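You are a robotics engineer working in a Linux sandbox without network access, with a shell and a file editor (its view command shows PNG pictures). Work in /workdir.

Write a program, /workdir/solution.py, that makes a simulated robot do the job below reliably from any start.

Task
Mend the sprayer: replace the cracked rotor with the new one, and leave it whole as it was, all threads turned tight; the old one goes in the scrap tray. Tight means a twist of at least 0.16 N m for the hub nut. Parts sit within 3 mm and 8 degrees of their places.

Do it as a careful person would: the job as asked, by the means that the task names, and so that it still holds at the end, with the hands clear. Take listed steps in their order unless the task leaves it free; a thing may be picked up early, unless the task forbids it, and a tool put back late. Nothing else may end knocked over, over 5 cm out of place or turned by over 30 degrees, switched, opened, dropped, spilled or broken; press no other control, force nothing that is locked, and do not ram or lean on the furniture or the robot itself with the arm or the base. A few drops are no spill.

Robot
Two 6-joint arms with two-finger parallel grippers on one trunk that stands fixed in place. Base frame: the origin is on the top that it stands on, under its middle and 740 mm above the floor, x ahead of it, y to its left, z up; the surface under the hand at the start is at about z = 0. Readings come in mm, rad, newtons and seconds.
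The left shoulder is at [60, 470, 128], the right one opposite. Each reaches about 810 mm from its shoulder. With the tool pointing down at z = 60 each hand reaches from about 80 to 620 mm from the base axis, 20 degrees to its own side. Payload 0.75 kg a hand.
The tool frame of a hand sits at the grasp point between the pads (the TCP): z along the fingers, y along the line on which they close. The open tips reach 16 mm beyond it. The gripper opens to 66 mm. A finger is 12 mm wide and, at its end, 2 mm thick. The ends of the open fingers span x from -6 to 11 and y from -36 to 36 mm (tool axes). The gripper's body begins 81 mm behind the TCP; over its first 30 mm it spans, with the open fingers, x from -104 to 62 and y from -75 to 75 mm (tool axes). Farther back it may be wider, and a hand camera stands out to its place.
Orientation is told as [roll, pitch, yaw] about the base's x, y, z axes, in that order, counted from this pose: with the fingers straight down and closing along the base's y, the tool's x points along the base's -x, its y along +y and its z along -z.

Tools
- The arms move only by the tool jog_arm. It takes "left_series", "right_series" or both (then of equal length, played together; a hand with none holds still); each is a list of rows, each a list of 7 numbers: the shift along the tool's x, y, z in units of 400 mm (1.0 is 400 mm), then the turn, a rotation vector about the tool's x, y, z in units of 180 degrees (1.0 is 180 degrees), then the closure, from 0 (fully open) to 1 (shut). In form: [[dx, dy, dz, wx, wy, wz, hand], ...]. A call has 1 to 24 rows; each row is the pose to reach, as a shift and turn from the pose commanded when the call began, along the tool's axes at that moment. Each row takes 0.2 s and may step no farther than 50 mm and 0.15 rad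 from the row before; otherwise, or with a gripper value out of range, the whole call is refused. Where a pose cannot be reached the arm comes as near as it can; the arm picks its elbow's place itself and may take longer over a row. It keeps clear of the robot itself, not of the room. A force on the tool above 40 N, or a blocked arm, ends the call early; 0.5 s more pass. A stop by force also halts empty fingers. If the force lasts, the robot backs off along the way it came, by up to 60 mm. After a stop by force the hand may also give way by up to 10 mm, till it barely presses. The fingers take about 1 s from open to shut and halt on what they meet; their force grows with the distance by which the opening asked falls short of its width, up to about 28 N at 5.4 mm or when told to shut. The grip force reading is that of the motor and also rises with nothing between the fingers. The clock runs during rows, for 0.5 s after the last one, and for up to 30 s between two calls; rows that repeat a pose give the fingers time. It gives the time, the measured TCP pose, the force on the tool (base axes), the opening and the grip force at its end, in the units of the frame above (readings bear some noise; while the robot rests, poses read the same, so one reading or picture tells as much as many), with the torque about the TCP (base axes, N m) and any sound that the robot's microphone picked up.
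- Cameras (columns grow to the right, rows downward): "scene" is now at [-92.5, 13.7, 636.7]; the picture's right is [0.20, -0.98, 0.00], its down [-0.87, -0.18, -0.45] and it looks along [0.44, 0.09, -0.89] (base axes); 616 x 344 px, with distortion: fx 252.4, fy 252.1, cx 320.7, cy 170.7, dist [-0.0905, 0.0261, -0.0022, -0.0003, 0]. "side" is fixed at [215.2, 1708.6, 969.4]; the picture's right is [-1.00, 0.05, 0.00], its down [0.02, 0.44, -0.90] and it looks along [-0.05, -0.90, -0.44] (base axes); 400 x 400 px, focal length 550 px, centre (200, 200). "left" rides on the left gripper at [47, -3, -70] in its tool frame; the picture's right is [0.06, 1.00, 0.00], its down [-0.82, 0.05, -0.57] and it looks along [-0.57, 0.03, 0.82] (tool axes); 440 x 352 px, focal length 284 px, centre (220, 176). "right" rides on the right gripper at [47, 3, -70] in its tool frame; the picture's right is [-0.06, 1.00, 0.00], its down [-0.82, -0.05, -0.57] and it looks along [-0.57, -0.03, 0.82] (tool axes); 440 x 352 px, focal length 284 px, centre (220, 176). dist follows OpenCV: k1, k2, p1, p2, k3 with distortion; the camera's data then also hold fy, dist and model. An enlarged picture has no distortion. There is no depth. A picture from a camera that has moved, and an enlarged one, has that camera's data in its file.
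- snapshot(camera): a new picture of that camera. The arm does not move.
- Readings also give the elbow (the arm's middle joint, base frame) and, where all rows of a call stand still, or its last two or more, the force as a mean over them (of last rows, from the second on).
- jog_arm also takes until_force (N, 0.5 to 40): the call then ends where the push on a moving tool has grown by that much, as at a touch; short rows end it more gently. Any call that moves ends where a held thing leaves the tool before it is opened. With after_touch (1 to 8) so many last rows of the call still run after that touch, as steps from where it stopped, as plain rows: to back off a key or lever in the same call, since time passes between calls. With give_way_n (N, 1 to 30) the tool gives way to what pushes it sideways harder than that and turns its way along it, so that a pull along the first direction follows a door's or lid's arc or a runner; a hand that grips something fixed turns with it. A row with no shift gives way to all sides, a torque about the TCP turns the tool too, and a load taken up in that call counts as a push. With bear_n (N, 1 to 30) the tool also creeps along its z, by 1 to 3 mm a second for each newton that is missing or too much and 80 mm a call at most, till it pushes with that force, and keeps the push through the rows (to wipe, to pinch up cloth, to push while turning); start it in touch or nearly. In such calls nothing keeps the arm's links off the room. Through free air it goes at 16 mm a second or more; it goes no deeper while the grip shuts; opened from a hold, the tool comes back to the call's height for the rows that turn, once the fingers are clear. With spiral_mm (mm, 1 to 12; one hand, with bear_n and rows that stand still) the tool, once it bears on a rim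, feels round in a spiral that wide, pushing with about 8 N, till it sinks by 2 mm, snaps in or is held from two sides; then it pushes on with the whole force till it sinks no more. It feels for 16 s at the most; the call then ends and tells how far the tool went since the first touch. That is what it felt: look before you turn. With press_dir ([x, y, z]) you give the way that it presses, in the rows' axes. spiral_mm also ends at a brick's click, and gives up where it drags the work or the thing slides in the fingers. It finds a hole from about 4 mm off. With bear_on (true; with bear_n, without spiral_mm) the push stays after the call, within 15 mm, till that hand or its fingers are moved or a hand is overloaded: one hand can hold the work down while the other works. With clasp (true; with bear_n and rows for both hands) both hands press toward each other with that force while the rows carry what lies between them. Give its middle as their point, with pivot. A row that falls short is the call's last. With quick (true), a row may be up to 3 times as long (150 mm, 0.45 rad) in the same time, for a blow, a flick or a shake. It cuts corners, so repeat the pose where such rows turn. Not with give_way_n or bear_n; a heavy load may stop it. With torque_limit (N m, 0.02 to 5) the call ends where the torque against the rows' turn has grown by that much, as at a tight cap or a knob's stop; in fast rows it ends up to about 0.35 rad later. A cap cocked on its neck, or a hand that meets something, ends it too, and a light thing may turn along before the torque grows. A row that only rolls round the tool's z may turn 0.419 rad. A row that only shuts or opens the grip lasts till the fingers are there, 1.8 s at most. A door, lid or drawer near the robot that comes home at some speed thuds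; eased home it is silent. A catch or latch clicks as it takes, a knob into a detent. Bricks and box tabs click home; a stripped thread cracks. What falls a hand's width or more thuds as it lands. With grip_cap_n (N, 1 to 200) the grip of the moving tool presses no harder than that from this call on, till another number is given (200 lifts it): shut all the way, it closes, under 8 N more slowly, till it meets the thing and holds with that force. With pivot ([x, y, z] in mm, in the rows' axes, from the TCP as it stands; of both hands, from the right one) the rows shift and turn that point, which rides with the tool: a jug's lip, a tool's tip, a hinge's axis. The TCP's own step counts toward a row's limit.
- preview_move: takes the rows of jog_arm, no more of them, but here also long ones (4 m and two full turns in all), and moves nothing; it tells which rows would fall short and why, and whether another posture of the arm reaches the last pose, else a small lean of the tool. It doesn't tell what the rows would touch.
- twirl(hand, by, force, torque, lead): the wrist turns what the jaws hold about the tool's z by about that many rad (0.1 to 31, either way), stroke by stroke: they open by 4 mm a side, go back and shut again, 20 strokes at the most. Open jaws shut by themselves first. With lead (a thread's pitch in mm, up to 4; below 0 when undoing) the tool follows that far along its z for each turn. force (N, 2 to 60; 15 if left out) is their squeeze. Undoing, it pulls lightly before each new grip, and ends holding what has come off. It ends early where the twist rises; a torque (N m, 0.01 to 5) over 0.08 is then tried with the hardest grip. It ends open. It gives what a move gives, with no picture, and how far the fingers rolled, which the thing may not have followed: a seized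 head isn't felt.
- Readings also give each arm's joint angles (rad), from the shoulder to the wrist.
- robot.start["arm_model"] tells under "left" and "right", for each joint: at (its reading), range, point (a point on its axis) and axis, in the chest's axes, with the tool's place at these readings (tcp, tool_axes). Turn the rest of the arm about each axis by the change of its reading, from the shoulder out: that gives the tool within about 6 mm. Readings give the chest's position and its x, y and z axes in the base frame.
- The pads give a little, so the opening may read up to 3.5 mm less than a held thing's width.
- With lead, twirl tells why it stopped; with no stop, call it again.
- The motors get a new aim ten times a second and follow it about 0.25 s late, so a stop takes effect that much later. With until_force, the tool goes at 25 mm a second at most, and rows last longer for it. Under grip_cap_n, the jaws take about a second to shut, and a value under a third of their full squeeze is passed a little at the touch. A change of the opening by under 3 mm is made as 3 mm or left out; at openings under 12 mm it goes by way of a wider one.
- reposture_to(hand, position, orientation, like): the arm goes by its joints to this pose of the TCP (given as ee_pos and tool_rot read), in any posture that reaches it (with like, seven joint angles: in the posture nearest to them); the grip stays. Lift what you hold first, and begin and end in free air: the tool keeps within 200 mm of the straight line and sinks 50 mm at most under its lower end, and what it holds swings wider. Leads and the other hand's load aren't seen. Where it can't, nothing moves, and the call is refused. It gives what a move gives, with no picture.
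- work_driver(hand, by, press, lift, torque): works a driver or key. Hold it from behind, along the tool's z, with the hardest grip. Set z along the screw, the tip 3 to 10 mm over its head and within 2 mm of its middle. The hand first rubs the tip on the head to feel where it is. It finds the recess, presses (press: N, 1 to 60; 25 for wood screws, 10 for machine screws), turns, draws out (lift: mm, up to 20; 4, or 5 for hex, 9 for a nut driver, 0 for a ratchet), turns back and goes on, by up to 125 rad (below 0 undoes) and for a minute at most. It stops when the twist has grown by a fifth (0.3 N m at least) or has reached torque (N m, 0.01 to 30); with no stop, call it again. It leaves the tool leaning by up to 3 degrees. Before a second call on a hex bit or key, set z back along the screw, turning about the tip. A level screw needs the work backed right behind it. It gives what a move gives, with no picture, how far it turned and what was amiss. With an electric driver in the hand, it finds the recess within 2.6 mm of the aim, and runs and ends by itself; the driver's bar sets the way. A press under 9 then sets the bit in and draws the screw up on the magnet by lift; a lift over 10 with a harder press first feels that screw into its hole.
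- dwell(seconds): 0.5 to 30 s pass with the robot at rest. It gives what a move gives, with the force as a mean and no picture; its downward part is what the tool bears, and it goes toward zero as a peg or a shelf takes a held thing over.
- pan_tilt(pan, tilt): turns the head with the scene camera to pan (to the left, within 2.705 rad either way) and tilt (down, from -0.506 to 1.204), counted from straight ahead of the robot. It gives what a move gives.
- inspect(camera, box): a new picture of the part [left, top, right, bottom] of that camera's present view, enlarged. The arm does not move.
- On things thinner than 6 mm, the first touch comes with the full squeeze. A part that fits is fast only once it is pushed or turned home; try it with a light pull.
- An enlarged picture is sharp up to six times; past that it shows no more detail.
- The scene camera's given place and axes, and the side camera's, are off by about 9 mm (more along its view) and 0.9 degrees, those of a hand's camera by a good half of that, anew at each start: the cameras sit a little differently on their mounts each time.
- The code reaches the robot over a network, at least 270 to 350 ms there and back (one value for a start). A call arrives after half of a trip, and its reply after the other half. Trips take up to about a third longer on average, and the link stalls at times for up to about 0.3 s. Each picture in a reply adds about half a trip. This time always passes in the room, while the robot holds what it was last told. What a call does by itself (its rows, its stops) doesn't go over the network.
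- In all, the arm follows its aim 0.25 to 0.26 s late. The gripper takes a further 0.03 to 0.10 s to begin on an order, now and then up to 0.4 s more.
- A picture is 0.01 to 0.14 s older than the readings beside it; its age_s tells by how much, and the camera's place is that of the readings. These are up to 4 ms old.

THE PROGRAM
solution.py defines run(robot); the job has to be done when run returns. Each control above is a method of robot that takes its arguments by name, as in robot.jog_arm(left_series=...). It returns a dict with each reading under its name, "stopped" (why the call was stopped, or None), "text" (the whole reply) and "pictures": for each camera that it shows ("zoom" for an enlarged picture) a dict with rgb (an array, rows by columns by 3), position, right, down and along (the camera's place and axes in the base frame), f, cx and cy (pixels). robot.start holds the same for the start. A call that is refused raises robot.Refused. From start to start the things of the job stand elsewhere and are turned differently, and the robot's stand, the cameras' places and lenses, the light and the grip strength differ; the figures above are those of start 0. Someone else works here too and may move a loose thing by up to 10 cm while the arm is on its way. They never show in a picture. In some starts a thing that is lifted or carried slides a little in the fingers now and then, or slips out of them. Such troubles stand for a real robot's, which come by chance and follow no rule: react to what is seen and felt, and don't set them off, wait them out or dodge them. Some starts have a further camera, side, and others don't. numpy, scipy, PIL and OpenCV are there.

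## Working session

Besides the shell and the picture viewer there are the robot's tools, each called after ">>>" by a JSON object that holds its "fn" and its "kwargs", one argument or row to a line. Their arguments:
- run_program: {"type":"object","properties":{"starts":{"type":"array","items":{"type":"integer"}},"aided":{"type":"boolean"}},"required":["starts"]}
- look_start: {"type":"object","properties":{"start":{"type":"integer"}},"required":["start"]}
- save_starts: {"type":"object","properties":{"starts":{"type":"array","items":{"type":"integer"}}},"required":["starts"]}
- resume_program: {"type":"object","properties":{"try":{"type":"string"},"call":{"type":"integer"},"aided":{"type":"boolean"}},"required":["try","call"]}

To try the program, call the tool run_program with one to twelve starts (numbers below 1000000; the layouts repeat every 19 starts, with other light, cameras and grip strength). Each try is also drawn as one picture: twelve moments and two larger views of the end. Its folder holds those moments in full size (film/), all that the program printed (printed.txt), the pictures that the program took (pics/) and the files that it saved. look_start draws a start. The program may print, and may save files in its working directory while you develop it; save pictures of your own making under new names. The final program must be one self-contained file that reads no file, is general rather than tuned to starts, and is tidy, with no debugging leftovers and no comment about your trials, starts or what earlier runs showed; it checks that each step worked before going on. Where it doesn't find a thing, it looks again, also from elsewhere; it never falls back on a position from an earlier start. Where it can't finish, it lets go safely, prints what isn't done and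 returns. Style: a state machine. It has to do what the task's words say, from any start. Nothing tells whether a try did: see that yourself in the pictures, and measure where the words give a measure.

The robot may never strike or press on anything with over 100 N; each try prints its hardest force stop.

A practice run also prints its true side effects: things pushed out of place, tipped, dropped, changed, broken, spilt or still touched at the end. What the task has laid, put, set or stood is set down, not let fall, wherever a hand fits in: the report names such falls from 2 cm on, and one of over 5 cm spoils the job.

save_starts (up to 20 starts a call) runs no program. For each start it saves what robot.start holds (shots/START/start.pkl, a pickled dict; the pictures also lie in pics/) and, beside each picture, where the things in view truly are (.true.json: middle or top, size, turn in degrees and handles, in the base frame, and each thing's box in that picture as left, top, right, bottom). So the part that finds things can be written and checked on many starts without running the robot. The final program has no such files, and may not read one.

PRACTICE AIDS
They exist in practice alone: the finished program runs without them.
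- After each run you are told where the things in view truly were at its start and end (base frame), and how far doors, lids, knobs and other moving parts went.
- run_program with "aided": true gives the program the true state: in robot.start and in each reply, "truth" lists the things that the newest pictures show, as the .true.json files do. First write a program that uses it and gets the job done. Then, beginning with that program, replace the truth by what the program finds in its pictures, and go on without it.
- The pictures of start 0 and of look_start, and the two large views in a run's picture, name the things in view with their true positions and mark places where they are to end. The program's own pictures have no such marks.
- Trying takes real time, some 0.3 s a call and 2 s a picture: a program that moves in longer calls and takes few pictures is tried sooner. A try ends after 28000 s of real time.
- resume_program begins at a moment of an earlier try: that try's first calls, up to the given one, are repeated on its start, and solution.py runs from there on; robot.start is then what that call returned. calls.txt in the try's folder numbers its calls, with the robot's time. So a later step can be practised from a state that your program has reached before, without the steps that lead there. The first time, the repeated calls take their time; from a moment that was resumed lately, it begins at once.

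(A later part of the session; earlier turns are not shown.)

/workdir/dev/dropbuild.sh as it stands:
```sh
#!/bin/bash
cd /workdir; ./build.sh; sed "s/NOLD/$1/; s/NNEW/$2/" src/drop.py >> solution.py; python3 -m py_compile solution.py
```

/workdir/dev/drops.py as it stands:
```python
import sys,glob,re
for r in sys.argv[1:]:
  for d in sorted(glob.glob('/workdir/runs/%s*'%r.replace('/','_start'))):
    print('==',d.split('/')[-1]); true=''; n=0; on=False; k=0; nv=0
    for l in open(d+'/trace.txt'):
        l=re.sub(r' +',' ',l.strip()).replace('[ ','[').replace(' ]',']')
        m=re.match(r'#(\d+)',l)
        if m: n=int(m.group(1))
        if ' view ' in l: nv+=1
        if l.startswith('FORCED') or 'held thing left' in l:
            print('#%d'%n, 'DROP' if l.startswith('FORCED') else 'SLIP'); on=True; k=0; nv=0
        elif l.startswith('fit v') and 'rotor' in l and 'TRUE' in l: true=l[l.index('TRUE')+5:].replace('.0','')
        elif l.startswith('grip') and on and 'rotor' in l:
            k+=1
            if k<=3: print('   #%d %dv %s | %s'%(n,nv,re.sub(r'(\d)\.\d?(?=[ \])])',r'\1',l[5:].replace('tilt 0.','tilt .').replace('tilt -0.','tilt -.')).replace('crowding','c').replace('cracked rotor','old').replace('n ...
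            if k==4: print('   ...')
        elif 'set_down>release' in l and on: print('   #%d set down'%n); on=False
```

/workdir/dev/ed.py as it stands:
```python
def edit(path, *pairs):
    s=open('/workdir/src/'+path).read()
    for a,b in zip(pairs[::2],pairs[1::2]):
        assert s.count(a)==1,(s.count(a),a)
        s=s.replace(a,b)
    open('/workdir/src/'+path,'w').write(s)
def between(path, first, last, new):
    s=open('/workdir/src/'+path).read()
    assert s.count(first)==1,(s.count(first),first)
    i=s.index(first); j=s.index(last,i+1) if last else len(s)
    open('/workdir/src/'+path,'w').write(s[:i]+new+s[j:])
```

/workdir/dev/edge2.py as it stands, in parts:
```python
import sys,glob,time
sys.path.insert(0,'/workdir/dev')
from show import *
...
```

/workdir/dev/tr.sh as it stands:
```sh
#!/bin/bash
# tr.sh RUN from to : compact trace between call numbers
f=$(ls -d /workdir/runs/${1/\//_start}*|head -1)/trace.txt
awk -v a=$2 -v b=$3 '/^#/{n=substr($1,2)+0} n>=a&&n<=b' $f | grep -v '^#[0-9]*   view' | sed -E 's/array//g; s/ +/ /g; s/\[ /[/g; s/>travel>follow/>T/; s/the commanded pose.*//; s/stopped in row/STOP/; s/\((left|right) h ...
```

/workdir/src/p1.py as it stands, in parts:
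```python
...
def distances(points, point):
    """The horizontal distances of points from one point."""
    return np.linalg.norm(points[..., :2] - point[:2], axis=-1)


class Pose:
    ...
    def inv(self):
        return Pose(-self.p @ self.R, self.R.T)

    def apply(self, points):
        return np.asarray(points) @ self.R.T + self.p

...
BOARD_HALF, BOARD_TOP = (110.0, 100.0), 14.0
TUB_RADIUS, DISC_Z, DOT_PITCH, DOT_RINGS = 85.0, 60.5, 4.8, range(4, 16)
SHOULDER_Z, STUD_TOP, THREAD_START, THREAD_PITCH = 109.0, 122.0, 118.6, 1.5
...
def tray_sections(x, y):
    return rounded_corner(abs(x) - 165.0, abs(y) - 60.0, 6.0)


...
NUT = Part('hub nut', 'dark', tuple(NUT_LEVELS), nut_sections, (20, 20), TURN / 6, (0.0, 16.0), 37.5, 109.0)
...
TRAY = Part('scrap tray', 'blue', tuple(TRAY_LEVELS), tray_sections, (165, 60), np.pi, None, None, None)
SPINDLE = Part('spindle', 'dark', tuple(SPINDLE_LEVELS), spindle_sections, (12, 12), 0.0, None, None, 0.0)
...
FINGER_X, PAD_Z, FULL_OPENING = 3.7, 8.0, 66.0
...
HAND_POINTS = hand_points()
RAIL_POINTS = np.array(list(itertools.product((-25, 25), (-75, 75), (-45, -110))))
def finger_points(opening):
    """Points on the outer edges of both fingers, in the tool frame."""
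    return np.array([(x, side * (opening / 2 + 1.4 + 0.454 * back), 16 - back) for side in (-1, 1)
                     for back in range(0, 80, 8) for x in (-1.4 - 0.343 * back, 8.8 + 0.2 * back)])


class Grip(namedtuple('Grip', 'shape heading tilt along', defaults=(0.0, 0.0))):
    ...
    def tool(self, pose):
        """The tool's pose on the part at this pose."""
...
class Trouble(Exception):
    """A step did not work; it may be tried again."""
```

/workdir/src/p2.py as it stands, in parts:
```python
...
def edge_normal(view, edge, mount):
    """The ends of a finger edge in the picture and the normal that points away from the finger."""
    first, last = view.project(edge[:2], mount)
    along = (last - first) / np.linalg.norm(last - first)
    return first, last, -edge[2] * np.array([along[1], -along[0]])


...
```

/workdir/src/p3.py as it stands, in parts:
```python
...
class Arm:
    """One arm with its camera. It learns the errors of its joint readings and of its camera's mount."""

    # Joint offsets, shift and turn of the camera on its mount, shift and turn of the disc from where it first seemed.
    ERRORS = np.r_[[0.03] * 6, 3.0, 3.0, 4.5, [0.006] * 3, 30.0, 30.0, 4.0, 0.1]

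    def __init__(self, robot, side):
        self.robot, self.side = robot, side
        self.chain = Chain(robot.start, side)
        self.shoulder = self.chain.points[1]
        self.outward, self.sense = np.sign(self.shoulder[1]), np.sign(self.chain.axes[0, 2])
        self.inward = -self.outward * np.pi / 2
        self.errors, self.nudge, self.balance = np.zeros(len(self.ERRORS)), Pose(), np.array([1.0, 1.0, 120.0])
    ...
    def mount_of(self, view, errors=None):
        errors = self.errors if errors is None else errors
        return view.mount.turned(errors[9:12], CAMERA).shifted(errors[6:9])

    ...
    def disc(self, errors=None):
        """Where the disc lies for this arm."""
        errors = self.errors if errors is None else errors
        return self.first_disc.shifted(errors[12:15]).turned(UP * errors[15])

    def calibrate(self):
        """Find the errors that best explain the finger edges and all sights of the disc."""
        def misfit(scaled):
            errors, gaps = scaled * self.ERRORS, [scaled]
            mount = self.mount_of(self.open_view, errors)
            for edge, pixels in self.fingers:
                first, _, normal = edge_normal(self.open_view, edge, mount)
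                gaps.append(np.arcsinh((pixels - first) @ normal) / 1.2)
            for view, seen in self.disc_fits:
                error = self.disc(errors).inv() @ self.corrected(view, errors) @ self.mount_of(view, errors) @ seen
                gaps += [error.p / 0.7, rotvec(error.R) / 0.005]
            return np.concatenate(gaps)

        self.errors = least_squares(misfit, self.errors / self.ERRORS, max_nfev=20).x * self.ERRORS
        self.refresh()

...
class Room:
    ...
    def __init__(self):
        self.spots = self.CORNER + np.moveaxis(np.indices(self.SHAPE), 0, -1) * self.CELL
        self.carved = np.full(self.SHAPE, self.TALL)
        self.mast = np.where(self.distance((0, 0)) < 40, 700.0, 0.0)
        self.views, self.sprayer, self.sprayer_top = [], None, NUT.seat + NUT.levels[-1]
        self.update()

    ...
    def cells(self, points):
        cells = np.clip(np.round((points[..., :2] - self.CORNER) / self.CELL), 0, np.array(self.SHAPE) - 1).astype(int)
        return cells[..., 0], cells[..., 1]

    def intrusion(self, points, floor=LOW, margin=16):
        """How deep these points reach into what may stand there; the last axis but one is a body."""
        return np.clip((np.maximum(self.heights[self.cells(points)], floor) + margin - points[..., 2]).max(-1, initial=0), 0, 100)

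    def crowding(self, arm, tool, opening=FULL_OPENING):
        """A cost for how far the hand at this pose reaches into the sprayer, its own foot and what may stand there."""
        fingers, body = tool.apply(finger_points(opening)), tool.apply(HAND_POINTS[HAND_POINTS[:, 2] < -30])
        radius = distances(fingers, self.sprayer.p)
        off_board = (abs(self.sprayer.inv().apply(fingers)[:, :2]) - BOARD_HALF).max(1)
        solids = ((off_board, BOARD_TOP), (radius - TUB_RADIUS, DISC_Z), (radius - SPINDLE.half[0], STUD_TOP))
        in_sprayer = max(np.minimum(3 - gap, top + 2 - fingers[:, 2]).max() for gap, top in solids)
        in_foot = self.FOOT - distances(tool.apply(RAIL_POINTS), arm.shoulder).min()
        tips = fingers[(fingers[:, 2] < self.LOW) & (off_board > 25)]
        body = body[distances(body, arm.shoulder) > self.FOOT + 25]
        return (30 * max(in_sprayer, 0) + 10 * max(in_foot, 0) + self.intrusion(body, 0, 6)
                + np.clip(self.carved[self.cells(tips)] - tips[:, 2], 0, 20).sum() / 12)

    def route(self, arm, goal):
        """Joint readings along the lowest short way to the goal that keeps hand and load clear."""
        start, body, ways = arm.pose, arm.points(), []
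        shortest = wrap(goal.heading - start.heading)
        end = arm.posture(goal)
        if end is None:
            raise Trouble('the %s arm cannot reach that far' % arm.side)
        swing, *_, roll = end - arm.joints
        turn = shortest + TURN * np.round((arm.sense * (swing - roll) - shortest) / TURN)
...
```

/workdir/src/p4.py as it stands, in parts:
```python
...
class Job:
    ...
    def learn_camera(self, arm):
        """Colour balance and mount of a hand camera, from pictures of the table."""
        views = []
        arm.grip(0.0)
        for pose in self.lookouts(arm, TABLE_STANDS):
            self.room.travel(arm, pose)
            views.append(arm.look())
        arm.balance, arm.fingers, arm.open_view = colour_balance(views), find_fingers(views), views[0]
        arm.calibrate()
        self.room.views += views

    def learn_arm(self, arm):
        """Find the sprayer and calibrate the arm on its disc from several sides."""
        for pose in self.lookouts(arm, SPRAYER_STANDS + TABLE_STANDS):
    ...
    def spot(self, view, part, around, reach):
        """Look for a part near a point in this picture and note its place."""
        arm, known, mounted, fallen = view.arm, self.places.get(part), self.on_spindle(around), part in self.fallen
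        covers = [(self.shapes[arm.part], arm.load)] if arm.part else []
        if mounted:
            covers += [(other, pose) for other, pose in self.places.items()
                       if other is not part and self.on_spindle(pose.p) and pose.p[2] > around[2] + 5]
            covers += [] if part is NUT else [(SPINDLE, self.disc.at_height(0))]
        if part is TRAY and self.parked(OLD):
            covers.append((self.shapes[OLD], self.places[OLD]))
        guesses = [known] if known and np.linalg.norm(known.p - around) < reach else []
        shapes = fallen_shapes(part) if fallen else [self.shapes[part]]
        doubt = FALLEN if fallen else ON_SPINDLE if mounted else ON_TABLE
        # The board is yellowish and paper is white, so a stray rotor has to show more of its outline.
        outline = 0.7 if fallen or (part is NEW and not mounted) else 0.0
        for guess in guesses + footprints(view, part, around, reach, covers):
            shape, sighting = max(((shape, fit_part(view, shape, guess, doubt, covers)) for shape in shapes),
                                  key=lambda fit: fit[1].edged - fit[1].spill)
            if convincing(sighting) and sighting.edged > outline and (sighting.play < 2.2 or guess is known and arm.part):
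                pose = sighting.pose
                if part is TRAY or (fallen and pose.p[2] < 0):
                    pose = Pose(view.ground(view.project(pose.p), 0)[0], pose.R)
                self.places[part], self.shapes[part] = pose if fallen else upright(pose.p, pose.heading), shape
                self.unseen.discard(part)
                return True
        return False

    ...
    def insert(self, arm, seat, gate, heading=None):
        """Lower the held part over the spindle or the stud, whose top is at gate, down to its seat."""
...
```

```bash
cd /workdir; cat > /tmp/e5.py <<'EOF'
import sys; sys.path.insert(0,'/workdir/dev')
from ed import *
edit('p3.py',"3.0, 3.0, 4.5, [0.006] * 3","4.5, 4.0, 6.0, [0.006] * 3")
between('p3.py','''    def calibrate(self):''','''            for view, seen in self.disc_fits:''','''    def finger_gaps(self, errors):
        """How far the finger edges were seen from where these errors put them, in pixels."""
        mount, gaps = self.mount_of(self.open_view, errors), []
        for edge, pixels in self.fingers:
            first, _, normal = edge_normal(self.open_view, edge, mount)
            gaps.append((pixels - first) @ normal)
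        return np.concatenate(gaps)

    def calibrate(self):
        """Find the errors that best explain the finger edges and all sights of the disc."""
        def misfit(scaled):
            errors = scaled * self.ERRORS
            gaps = [scaled, np.arcsinh(self.finger_gaps(errors)) / 1.2]
''')
edit('p3.py',"max_nfev=20","max_nfev=30")
edit('p4.py','''        arm.calibrate()
        self.room.views += views
''','''        arm.calibrate()
        if (abs(arm.finger_gaps(arm.errors)) < 1.5).sum() < 45:
            raise Trouble('the %s fingers are not seen well enough' % arm.side)
        self.room.views += views
''')
EOF
python3 /tmp/e5.py; dev/dropbuild.sh 3 0
```

```text
(no output)
```

>>> {"fn": "run_program", "kwargs": {
  "starts": [102,104,108,110,113,114,115,116],
  "aided": true
}}

```text
start 102: the program ran to its end; ended at 877 s after 501 calls; force stops 0; side effects: none; picture: runs/029_start102/film.png
truly, at the start (base frame, mm): new rotor middle [180.0, 338.0, 11.0], turned -174.0 degrees; thrust ring middle [248.0, 50.0, 103.0], turned -90.0 degrees; hub nut middle [248.0, 50.0, 123.0], turned -90.0 degrees; cracked rotor middle [248.0, 50.0, 86.0], turned -90.0 degrees; wash scrap tray top [187.0, -236.0, 4.0], turned -5.0 degrees; leaflet middle [563.0, 66.0, 133.0], turned -88.0 degrees; scrap tray middle [187.0, -236.0, 18.0], turned -5.0 degrees
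truly, at the end (base frame, mm): new rotor middle [249.0, 49.0, 86.0], turned -90.0 degrees; thrust ring middle [248.0, 51.0, 103.0], turned -90.0 degrees; hub nut middle [248.0, 50.0, 123.0], turned 124.0 degrees; cracked rotor middle [181.0, -256.0, 15.0], turned -3.0 degrees; wash scrap tray top [189.0, -256.0, 4.0], turned -2.0 degrees; scrap tray middle [189.0, -256.0, 18.0], turned -2.0 degrees
scrap_old_rotor: the cracked rotor slipped out of the right hand
scrap_old_rotor: the cracked rotor slipped out of the right hand
scrap_old_rotor: the cracked rotor slipped out of the right hand
The hub nut is on its seat, tightened to a reading of 0.65 N m.
The sprayer is mended.

start 104: the program ran to its end; ended at 900 s after 478 calls; force stops 0; side effects: none; picture: runs/029_start104/film.png
truly, at the start (base frame, mm): new rotor middle [389.0, 226.0, 11.0], turned 169.0 degrees; thrust ring middle [398.0, 50.0, 103.0], turned -90.0 degrees; hub nut middle [398.0, 50.0, 123.0], turned -90.0 degrees; cracked rotor middle [398.0, 50.0, 86.0], turned -90.0 degrees; scrap tray middle [469.0, -293.0, 18.0], turned 5.0 degrees; long chime bar middle [108.0, -90.0, 3.0], turned -95.0 degrees; short chime bar middle [48.0, 130.0, 3.0], turned -79.0 degrees
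truly, at the end (base frame, mm): new rotor middle [397.0, 51.0, 86.0], turned 90.0 degrees; thrust ring middle [397.0, 51.0, 103.0], turned -89.0 degrees; hub nut middle [398.0, 50.0, 123.0], turned -55.0 degrees; cracked rotor middle [472.0, -294.0, 15.0], turned 5.0 degrees; wash scrap tray top [469.0, -293.0, 4.0], turned 5.0 degrees; scrap tray middle [469.0, -293.0, 18.0], turned 5.0 degrees; short chime bar middle [48.0, 130.0, 3.0], turned -79.0 degrees; long chime bar middle [108.0, -90.0, 3.0], turned -95.0 degrees
park_ring: the fingers shut to 51 mm, which is not the thrust ring
scrap_old_rotor: the cracked rotor slipped out of the right hand
scrap_old_rotor: the cracked rotor slipped out of the right hand
scrap_old_rotor: the cracked rotor slipped out of the right hand
The hub nut is on its seat, tightened to a reading of 0.53 N m.
The sprayer is mended.

start 108: the program ran to its end; ended at 863 s after 503 calls; force stops 0; side effects: none; picture: runs/029_start108/film.png
truly, at the start (base frame, mm): new rotor middle [241.0, 342.0, 11.0], turned -156.0 degrees; thrust ring middle [298.0, 50.0, 103.0], turned -90.0 degrees; hub nut middle [298.0, 50.0, 123.0], turned -90.0 degrees; cracked rotor middle [298.0, 50.0, 86.0], turned -90.0 degrees; leaflet middle [566.0, 73.0, 133.0], turned -102.0 degrees; scrap tray middle [199.0, -280.0, 18.0], turned -9.0 degrees; long chime bar middle [8.0, -90.0, 3.0], turned -95.0 degrees
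truly, at the end (base frame, mm): new rotor middle [298.0, 51.0, 86.0], turned -90.0 degrees; thrust ring middle [298.0, 51.0, 103.0], turned -88.0 degrees; hub nut middle [298.0, 50.0, 123.0], turned 125.0 degrees; cracked rotor middle [203.0, -280.0, 15.0], turned 171.0 degrees; wash scrap tray top [199.0, -280.0, 4.0], turned -9.0 degrees; scrap tray middle [199.0, -280.0, 18.0], turned -9.0 degrees
scrap_old_rotor: the cracked rotor slipped out of the right hand
scrap_old_rotor: the cracked rotor slipped out of the right hand
scrap_old_rotor: the cracked rotor slipped out of the right hand
The hub nut is on its seat, tightened to a reading of 0.46 N m.
The sprayer is mended.

start 110: the program ran to its end; ended at 782 s after 467 calls; force stops 0; side effects: none; picture: runs/029_start110/film.png
truly, at the start (base frame, mm): new rotor middle [294.0, 335.0, 11.0], turned 102.0 degrees; thrust ring middle [298.0, 50.0, 103.0], turned -90.0 degrees; hub nut middle [298.0, 50.0, 123.0], turned -90.0 degrees; cracked rotor middle [298.0, 50.0, 86.0], turned -90.0 degrees; scrap tray middle [219.0, -228.0, 18.0], turned 14.0 degrees; leaflet middle [557.0, 55.0, 133.0], turned -103.0 degrees; long chime bar middle [8.0, -90.0, 3.0], turned -95.0 degrees
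truly, at the end (base frame, mm): new rotor middle [298.0, 51.0, 86.0], turned 90.0 degrees; thrust ring middle [299.0, 49.0, 103.0], turned -90.0 degrees; hub nut middle [298.0, 50.0, 123.0], turned -59.0 degrees; cracked rotor middle [222.0, -236.0, 15.0], turned 14.0 degrees; wash scrap tray top [221.0, -236.0, 4.0], turned 13.0 degrees; scrap tray middle [221.0, -236.0, 18.0], turned 13.0 degrees
scrap_old_rotor: the cracked rotor slipped out of the right hand
scrap_old_rotor: the cracked rotor slipped out of the right hand
scrap_old_rotor: the cracked rotor slipped out of the right hand
The hub nut is on its seat, tightened to a reading of 0.44 N m.
The sprayer is mended.

start 113: the program ran to its end; ended at 994 s after 576 calls; force stops 0; side effects: none; picture: runs/029_start113/film.png
truly, at the start (base frame, mm): new rotor middle [35.0, 282.0, 11.0], turned -16.0 degrees; hub nut middle [198.0, 50.0, 123.0], turned -90.0 degrees; cracked rotor middle [198.0, 50.0, 86.0], turned -90.0 degrees; leaflet middle [455.0, 46.0, 133.0], turned -74.0 degrees; scrap tray middle [179.0, -273.0, 18.0], turned 0.0 degrees
truly, at the end (base frame, mm): new rotor middle [198.0, 49.0, 86.0], turned -90.0 degrees; thrust ring middle [198.0, 49.0, 103.0], turned -91.0 degrees; hub nut middle [198.0, 50.0, 123.0], turned 124.0 degrees; cracked rotor middle [178.0, -320.0, 15.0], turned -8.0 degrees; wash scrap tray top [182.0, -318.0, 4.0], turned -8.0 degrees; scrap tray middle [182.0, -318.0, 18.0], turned -8.0 degrees; leaflet middle [479.0, 50.0, 133.0], turned -70.0 degrees
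scrap_old_rotor: the cracked rotor slipped out of the right hand
scrap_old_rotor: the cracked rotor slipped out of the right hand
scrap_old_rotor: the cracked rotor slipped out of the right hand
The hub nut is on its seat, tightened to a reading of 0.50 N m.
The sprayer is mended.

start 114: the program ran to its end; ended at 931 s after 538 calls; force stops 0; side effects: none; picture: runs/029_start114/film.png
truly, at the start (base frame, mm): new rotor middle [204.0, 319.0, 11.0], turned 64.0 degrees; hub nut middle [198.0, 50.0, 123.0], turned -90.0 degrees; cracked rotor middle [198.0, 50.0, 86.0], turned -90.0 degrees; leaflet middle [430.0, 59.0, 133.0], turned -90.0 degrees; scrap tray middle [185.0, -268.0, 18.0], turned -11.0 degrees
truly, at the end (base frame, mm): new rotor middle [198.0, 51.0, 86.0], turned 90.0 degrees; thrust ring middle [198.0, 51.0, 103.0], turned 135.0 degrees; hub nut middle [198.0, 50.0, 123.0], turned -55.0 degrees; cracked rotor middle [177.0, -264.0, 15.0], turned -12.0 degrees; wash scrap tray top [185.0, -268.0, 4.0], turned -11.0 degrees; scrap tray middle [185.0, -268.0, 18.0], turned -11.0 degrees; leaflet middle [430.0, 59.0, 133.0], turned -90.0 degrees
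scrap_old_rotor: the cracked rotor slipped out of the right hand
scrap_old_rotor: the cracked rotor slipped out of the right hand
scrap_old_rotor: the cracked rotor slipped out of the right hand
The hub nut is on its seat, tightened to a reading of 0.47 N m.
The sprayer is mended.

start 115: the program ran to its end; ended at 821 s after 462 calls; force stops 0; side effects: none; picture: runs/029_start115/film.png
truly, at the start (base frame, mm): new rotor middle [378.0, 343.0, 11.0], turned 57.0 degrees; thrust ring middle [398.0, 50.0, 103.0], turned -90.0 degrees; hub nut middle [398.0, 50.0, 123.0], turned -90.0 degrees; cracked rotor middle [398.0, 50.0, 86.0], turned -90.0 degrees; wash scrap tray top [330.0, -260.0, 4.0], turned 22.0 degrees; scrap tray middle [330.0, -260.0, 18.0], turned 22.0 degrees; long chime bar middle [108.0, -90.0, 3.0], turned -95.0 degrees; short chime bar middle [48.0, 130.0, 3.0], turned -79.0 degrees
truly, at the end (base frame, mm): new rotor middle [399.0, 50.0, 86.0], turned 90.0 degrees; thrust ring middle [399.0, 50.0, 103.0], turned -91.0 degrees; hub nut middle [398.0, 50.0, 123.0], turned -124.0 degrees; cracked rotor middle [344.0, -285.0, 15.0], turned -157.0 degrees; wash scrap tray top [341.0, -287.0, 4.0], turned 23.0 degrees; scrap tray middle [341.0, -287.0, 18.0], turned 23.0 degrees; long chime bar middle [108.0, -90.0, 3.0], turned -95.0 degrees; short chime bar middle [48.0, 130.0, 3.0], turned -79.0 degrees
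scrap_old_rotor: the cracked rotor slipped out of the right hand
scrap_old_rotor: the cracked rotor slipped out of the right hand
scrap_old_rotor: the cracked rotor slipped out of the right hand
The hub nut is on its seat, tightened to a reading of 0.71 N m.
The sprayer is mended.

start 116: the program ran to its end; ended at 1051 s after 578 calls; force stops 0; side effects: none; picture: runs/029_start116/film.png
truly, at the start (base frame, mm): new rotor middle [131.0, 286.0, 11.0], turned -11.0 degrees; thrust ring middle [198.0, 50.0, 103.0], turned -90.0 degrees; hub nut middle [198.0, 50.0, 123.0], turned -90.0 degrees; cracked rotor middle [198.0, 50.0, 86.0], turned -90.0 degrees; wash scrap tray top [189.0, -195.0, 4.0], turned -15.0 degrees; leaflet middle [495.0, -53.0, 133.0], turned -88.0 degrees; scrap tray middle [189.0, -195.0, 18.0], turned -15.0 degrees
truly, at the end (base frame, mm): new rotor middle [198.0, 51.0, 86.0], turned -90.0 degrees; thrust ring middle [198.0, 51.0, 103.0], turned -104.0 degrees; hub nut middle [198.0, 50.0, 123.0], turned -55.0 degrees; cracked rotor middle [188.0, -217.0, 15.0], turned -16.0 degrees; wash scrap tray top [185.0, -218.0, 4.0], turned -15.0 degrees; scrap tray middle [185.0, -218.0, 18.0], turned -15.0 degrees
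scrap_old_rotor: the cracked rotor slipped out of the right hand
scrap_old_rotor: the cracked rotor slipped out of the right hand
scrap_old_rotor: the cracked rotor slipped out of the right hand
scrap_old_rotor: the cracked rotor slipped out of the right hand
scrap_old_rotor: the cracked rotor slipped out of the right hand
fit_new_rotor: the new rotor slipped out of the left hand
The hub nut is on its seat, tightened to a reading of 0.76 N m.
The sprayer is mended.
```

```bash
cd /workdir; grep -n "park_ring" runs/029_start104/trace.txt | head -1; n=$(grep "park_ring" runs/029_start104/trace.txt | head -1 | awk '{print substr($1,2)}'); dev/tr.sh 029/104 $n $((n+22)) 200 | sed 's/park_ring>//; s/ mz[-0-9.]*//; s/q7 [-0-9.]*//' | cut -c1-170; tail -2 runs/029_start104/trace.txt; tail -2 runs/028_start104/trace.txt; cat dev/moved.py; python3 dev/moved.py 029/113
```

```text
132:#103 205s l park_ring>park>take>take>grasp>release>grip n2  | [239.  132.7  85.8] h90 t(1.4 -1.2) f[-0.2  0.  -2.5] mz-0.03 o65.9 q7 2.65  
#103 205s l release>grip n2 | [239. 132.7 85.8] h90 t(1.4 -1.2) f[-0.2 0. -2.5] o65.9 
#104 211s l approach>T n22 | [238.4 132.5 145.1] h-57 t(0.4 -0.2) f[0.3 -0.9 -1.4] o65.9 
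#105 212s l approach>T n5 | [237.6 131.9 157.6] h-89 t(0.0 -0.2) f[0.4 -1.1 -1.3] o65.9 
#106 215s l approach>T n11 | [408.2 41.9 170.8] h-90 t(0.5 -1.3) f[-4. 4.9 -2.3] o65.9 
 disc v30 (([0.5, -0.6, 0.2]), ([0.2, -0.4, -0. ]))
 fit v30 thrust ring [408.2 47.1 96.7] h-90 t(0.0 -0.0) edged 0.89 fill 0.96 spill 0.01 play 0.2 TRUE [398.0, 50.0, 103.0] y-90.0 t0
#109 220s l approach>toward n5 until | [408.9 43.5 139.8] h-90 t(-0.2 0.2) f[2.6 -3.1 1.3] o65.9 
 disc v31 (([0.3, -0.2, 0. ]), ([-0., -0., -0.]))
 fit v31 thrust ring [408.3 47.1 96.6] h-90 t(0.2 -0.1) edged 0.89 fill 0.96 spill 0.01 play 0.1 TRUE [398.0, 50.0, 103.0] y-90.0 t0
#111 222s l approach>toward n4 until | [408.5 44.1 116.1] h-90 t(-0.5 0.7) f[4.2 -6.3 1.9] o65.9 
 disc v32 (([-0.2, 0.2, -0.3]), ([0., -0., -0.]))
 fit v32 thrust ring [408.2 47. 96.6] h-90 t(0.5 0.3) edged 0.81 fill 0.97 spill 0.01 play 0.1 TRUE [398.0, 50.0, 103.0] y-90.0 t0
#113 225s l close_on>grip n2 | [408.1 44.8 111.9] h-90 t(-0.5 0.7) f[5.7 -7.8 1.4] o51.1 
#114 227s l release>grip n2 | [408.5 44.3 111.9] h-90 t(-0.4 0.5) f[2.2 -3.6 0.8] o65.9 
#115 230s l recover n6 until | [409.4 43.8 181.5] h-90 t(0.3 -0.2) f[-1.6 2.5 0.1] o65.9  
 grip thrust ring [408.2 47. 96.6] h-90 t(0.0 0.0) h-45 tilt -0.0 along 0 crowding 0
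#116 231s l release>grip n2 | [409.6 43.7 182.7] h-90 t(0.6 -0.4) f[0.7 -0.8 1.6] o65.9 
#117 234s l approach>T n7 | [408.5 44.1 149.2] h-46 t(0.2 1.3) f[5. -5.9 2.6] o65.9 
 disc v33 (([-0.1, 0.2, 0.2]), ([0.1, 0.1, 0.1]))
 fit v33 thrust ring [407.7 47.1 97. ] h-90 t(0.0 -0.0) edged 0.91 fill 0.97 spill 0.02 play 0.2 TRUE [397.0, 50.0, 103.0] y-90.0 t0
#119 235s l approach>toward n1 until | [409.6 44.6 140. ] h-45 t(0.0 0.6) f[6.8 -7.5 1.5] o65.9 
 disc v34 (([-0. , -0.1, -0.1]), ([0. , 0. , -0.1]))
 fit v34 thrust ring [407.7 47. 96.9] h-90 t(-0.0 -0.0) edged 0.88 fill 0.97 spill 0.01 play 0.1 TRUE [397.0, 50.0, 103.0] y-90.0 t0
#121 238s l approach>toward n4 until | [410.6 45.6 119. ] h-45 t(0.0 0.4) f[6.9 -8.2 1.3] o65.9 
#122 239s l settle>toward n1 | [410.8 45.7 118.4] h-44 t(0.0 0.1) f[7. -6.7 0.1] o65.9 
#123 240s l settle>toward n1 | [411. 45.5 118.2] h-45 t(-0.1 -0.2) f[4.7 -6.6 1. ] o65.9 
#124 241s l settle>toward n1 | [410.8 45.7 118. ] h-45 t(-0.1 -0.2) f[4.5 -6. 0.4] o65.9 
#125 242s l settle>toward n1 | [410.6 45.5 118.3] h-45 t(-0.1 -0.2) f[4. -5.2 -0.2] o65.9 
left [-0.4  0.3 -0.8  1.7 -2.3 -0. ] [-9.2 -2.8 12.6] [-0.  -0.1 -0.2] [  3.9 -25.9  -0.9  -0. ] [0.97, 1.01, 110.38]
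right [-0.7  0.4 -0.8  0.  -1.4 -5. ] [-5.3 -3.4  1.7] [ 0.1 -0.3 -0.2] [ 1.7 20.4  0.3  0.1] [0.97, 1.05, 127.71]
left [-0.5  0.4 -1.2  1.9 -2.1 -0.2] [-9.3 -3.  12.6] [-0.2 -0.1 -0.3] [  3.8 -26.4   0.2  -0. ] [0.97, 1.01, 110.31]
right [-0.7  0.5 -1.  -0.  -1.2 -5. ] [-5.2 -3.4  1.8] [ 0.2 -0.4 -0.2] [ 1.5 19.6  0.7  0.1] [0.97, 1.05, 127.71]
"""moved.py RUNNOS : things on the table that moved between two pictures"""
import sys,glob,pickle,numpy as np
for r in sys.argv[1:]:
  for d in sorted(glob.glob('/workdir/runs/%s_*'%r)):
    try: L=pickle.load(open(d+'/log.pkl','rb'))
    except Exception: continue
    last={}
    for v in L['views']:
        for t in v['truth'] or []:
            c=np.array(t['centre']) if 'centre' in t else None
            if c is None: continue
            if t['name'] in last:
                a,i=last[t['name']]
                if abs(a[2]-c[2])<2 and np.hypot(*(a-c)[:2])>4 and (c[2]<20 or t['name']=='leaflet'): print(d[14:],t['name'],a,c,'v%d-%d'%(i,v['id']),v['where'][:60])
            last[t['name']]=(c,v['id'])
```

```bash
cd /workdir; python3 dev/moved.py 029 | grep -v rotor; python3 dev/drops.py 029/113 029/116 | cut -c1-170
```

```text
029_start115 hub nut [225.  81.  14.] [216.  96.  14.] v46-47 recover>find
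029_start116 scrap tray [ 189. -195.   18.] [ 187. -204.   18.] v53-54 recover>find
029_start116 scrap tray [ 185. -209.   18.] [ 185. -217.   18.] v66-67 recover>find
== 029_start113
#171 DROP
   #178 2v old/flip [211 -285 3] h177 t(2 0) h177 tilt -.0 along 0 c 0 | [201, -290, 15] y-4 t180
   #192 3v old/flip [214 -290 3] h175 t(0 0) h175 tilt -.0 along 0 c 0 | [202, -297, 15] y-6 t180
   #206 3v old/flip [214 -299 3] h174 t(0 0) h174 tilt -.0 along 0 c 0 | [202, -307, 15] y-7 t180
   ...
#258 DROP
   #267 2v old [365 -50 0] h100 t(0 -1) h100 tilt -.0 along 0 c 113 | [358, -61, 11] y-81 t0
#303 DROP
   #310 2v old/flip [358 -1 0] h111 t(1 0) h111 tilt -.0 along 0 c 113 | [355, -9, 11] y-70 t180
   #355 set down
== 029_start116
#165 SLIP
   #170 2v old [353 29 0] h107 t(1 -0) h107 tilt -.1 along 0 c 105 | [350, 28, 11] y-73 t0
#197 SLIP
   #205 2v old/edge [342 19 0] h106 t(3 4) h106 tilt -.2 along 0 c 100 | [348, 29, 11] y-72 t0
   #212 1v old [349 30 0] h108 t(-0 0) h108 tilt -.1 along 0 c 103 | [348, 29, 11] y-72 t0
#242 DROP
   #251 3v old/edge [195 -96 9] h168 t(1 -7) h168 tilt -.0 along 0 c 18 | [198, -103, 26] y-11 t90
#289 DROP
   #296 2v old [124 -29 13] h125 t(-0 1) h305 tilt .1 along 50 c 36 | [122, -32, 25] y-55 t0
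#318 DROP
   #327 2v old [360 -72 3] h98 t(-0 -1) h98 tilt -.0 along 0 c 102 | [355, -74, 11] y-83 t180
   #369 set down
#390 SLIP
   #398 2v new [132 278 0] h168 t(2 -0) h348 tilt -.0 along 0 c 10 | [129, 277, 11] y-11 t0
```

View /workdir/runs/029_start113/film.png

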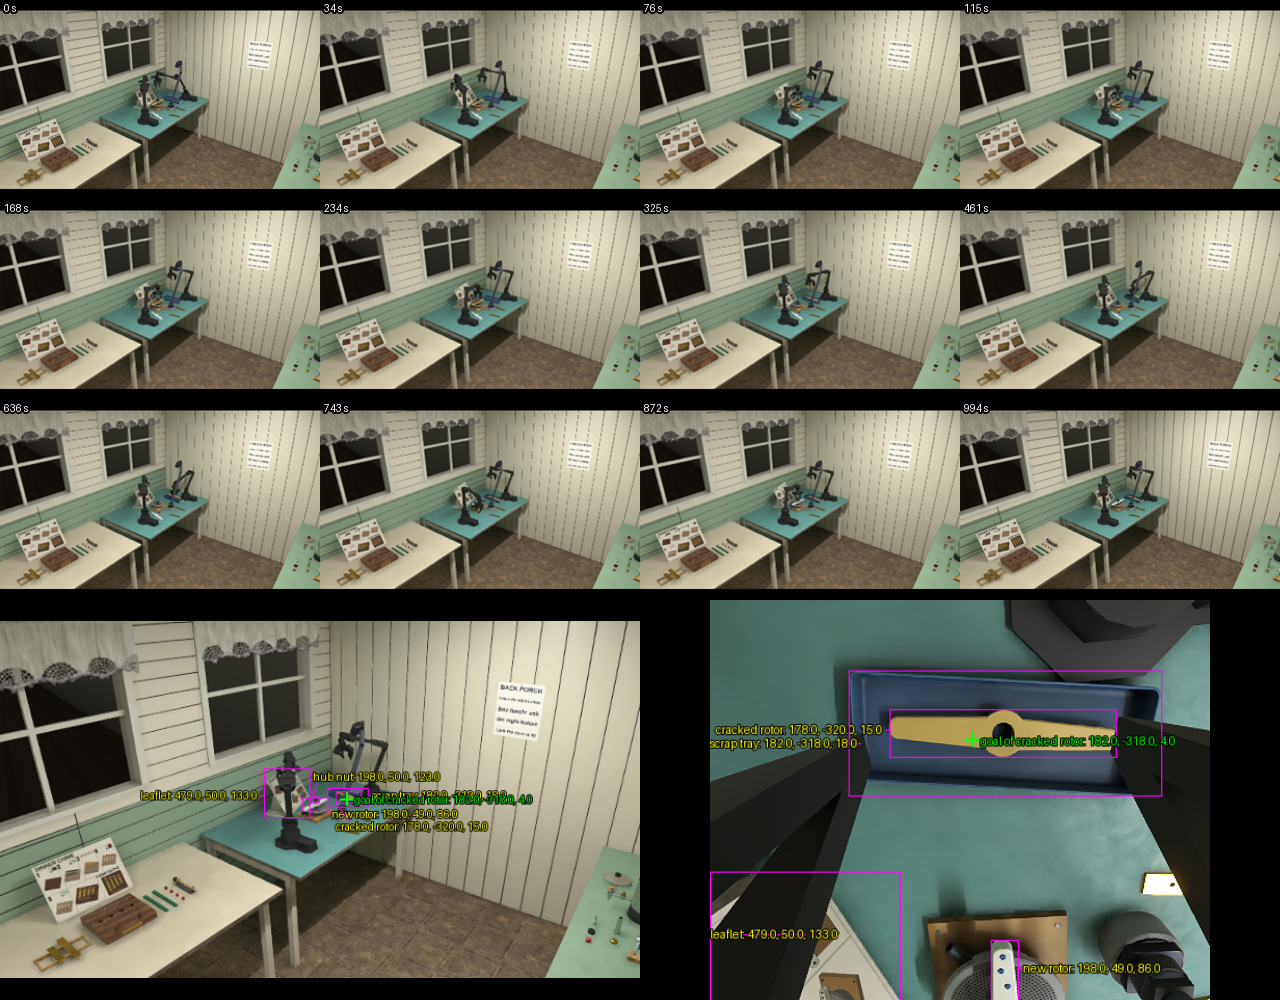

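```bash
cd /workdir; cat > /tmp/e6.py <<'EOF'
import sys; sys.path.insert(0,'/workdir/dev')
from ed import *
between('p3.py','''    def crowding(self''','''    def route(''','''    def crowding(self, arm, tool, opening=FULL_OPENING):
        """A cost for how far the hand at this pose reaches into sprayer, tray, its own foot and the rest."""
        fingers, body = tool.apply(finger_points(opening)), tool.apply(HAND_POINTS[HAND_POINTS[:, 2] < -30])
        radius = distances(fingers, self.sprayer.p)
        off_board = (abs(self.sprayer.inv().apply(fingers)[:, :2]) - BOARD_HALF).max(1)
        solids = [(off_board, BOARD_TOP), (radius - TUB_RADIUS, DISC_Z), (radius - SPINDLE.half[0], STUD_TOP)]
        if self.tray:
            solids.append((abs(tray_sections(*self.tray.inv().apply(fingers).T[:2]) + 2) - 2, TRAY.levels[-1]))
        in_solid = max(np.minimum(3 - gap, top + 2 - fingers[:, 2]).max() for gap, top in solids)
        in_foot = self.FOOT - distances(tool.apply(RAIL_POINTS), arm.shoulder).min()
        tips = fingers[(fingers[:, 2] < self.LOW) & (off_board > 25)]
        body = body[distances(body, arm.shoulder) > self.FOOT + 25]
        return (30 * max(in_solid, 0) + 10 * max(in_foot, 0) + self.intrusion(body, 0, 6)
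                + np.clip(self.carved[self.cells(tips)] - tips[:, 2], 0, 20).sum() / 12)

''')
edit('p3.py',"self.views, self.sprayer, self.sprayer_top = [], None, NUT.seat + NUT.levels[-1]","self.views, self.tray, self.sprayer, self.sprayer_top = [], None, None, NUT.seat + NUT.levels[-1]")
edit('p4.py','''                self.unseen.discard(part)
                return True''','''                self.room.tray = self.places.get(TRAY)
                self.unseen.discard(part)
                return True''')
EOF
python3 /tmp/e6.py; ./build.sh; awk 'length>120 {print FILENAME":"FNR": "length}' src/p?.py
```

```text
src/p2.py:248: 123
src/p2.py:276: 127
src/p2.py:283: 121
src/p2.py:329: 121
src/p3.py:62: 126
src/p3.py:151: 126
src/p3.py:319: 130
src/p4.py:9: 122
src/p4.py:379: 122
src/p4.py:550: 122
```

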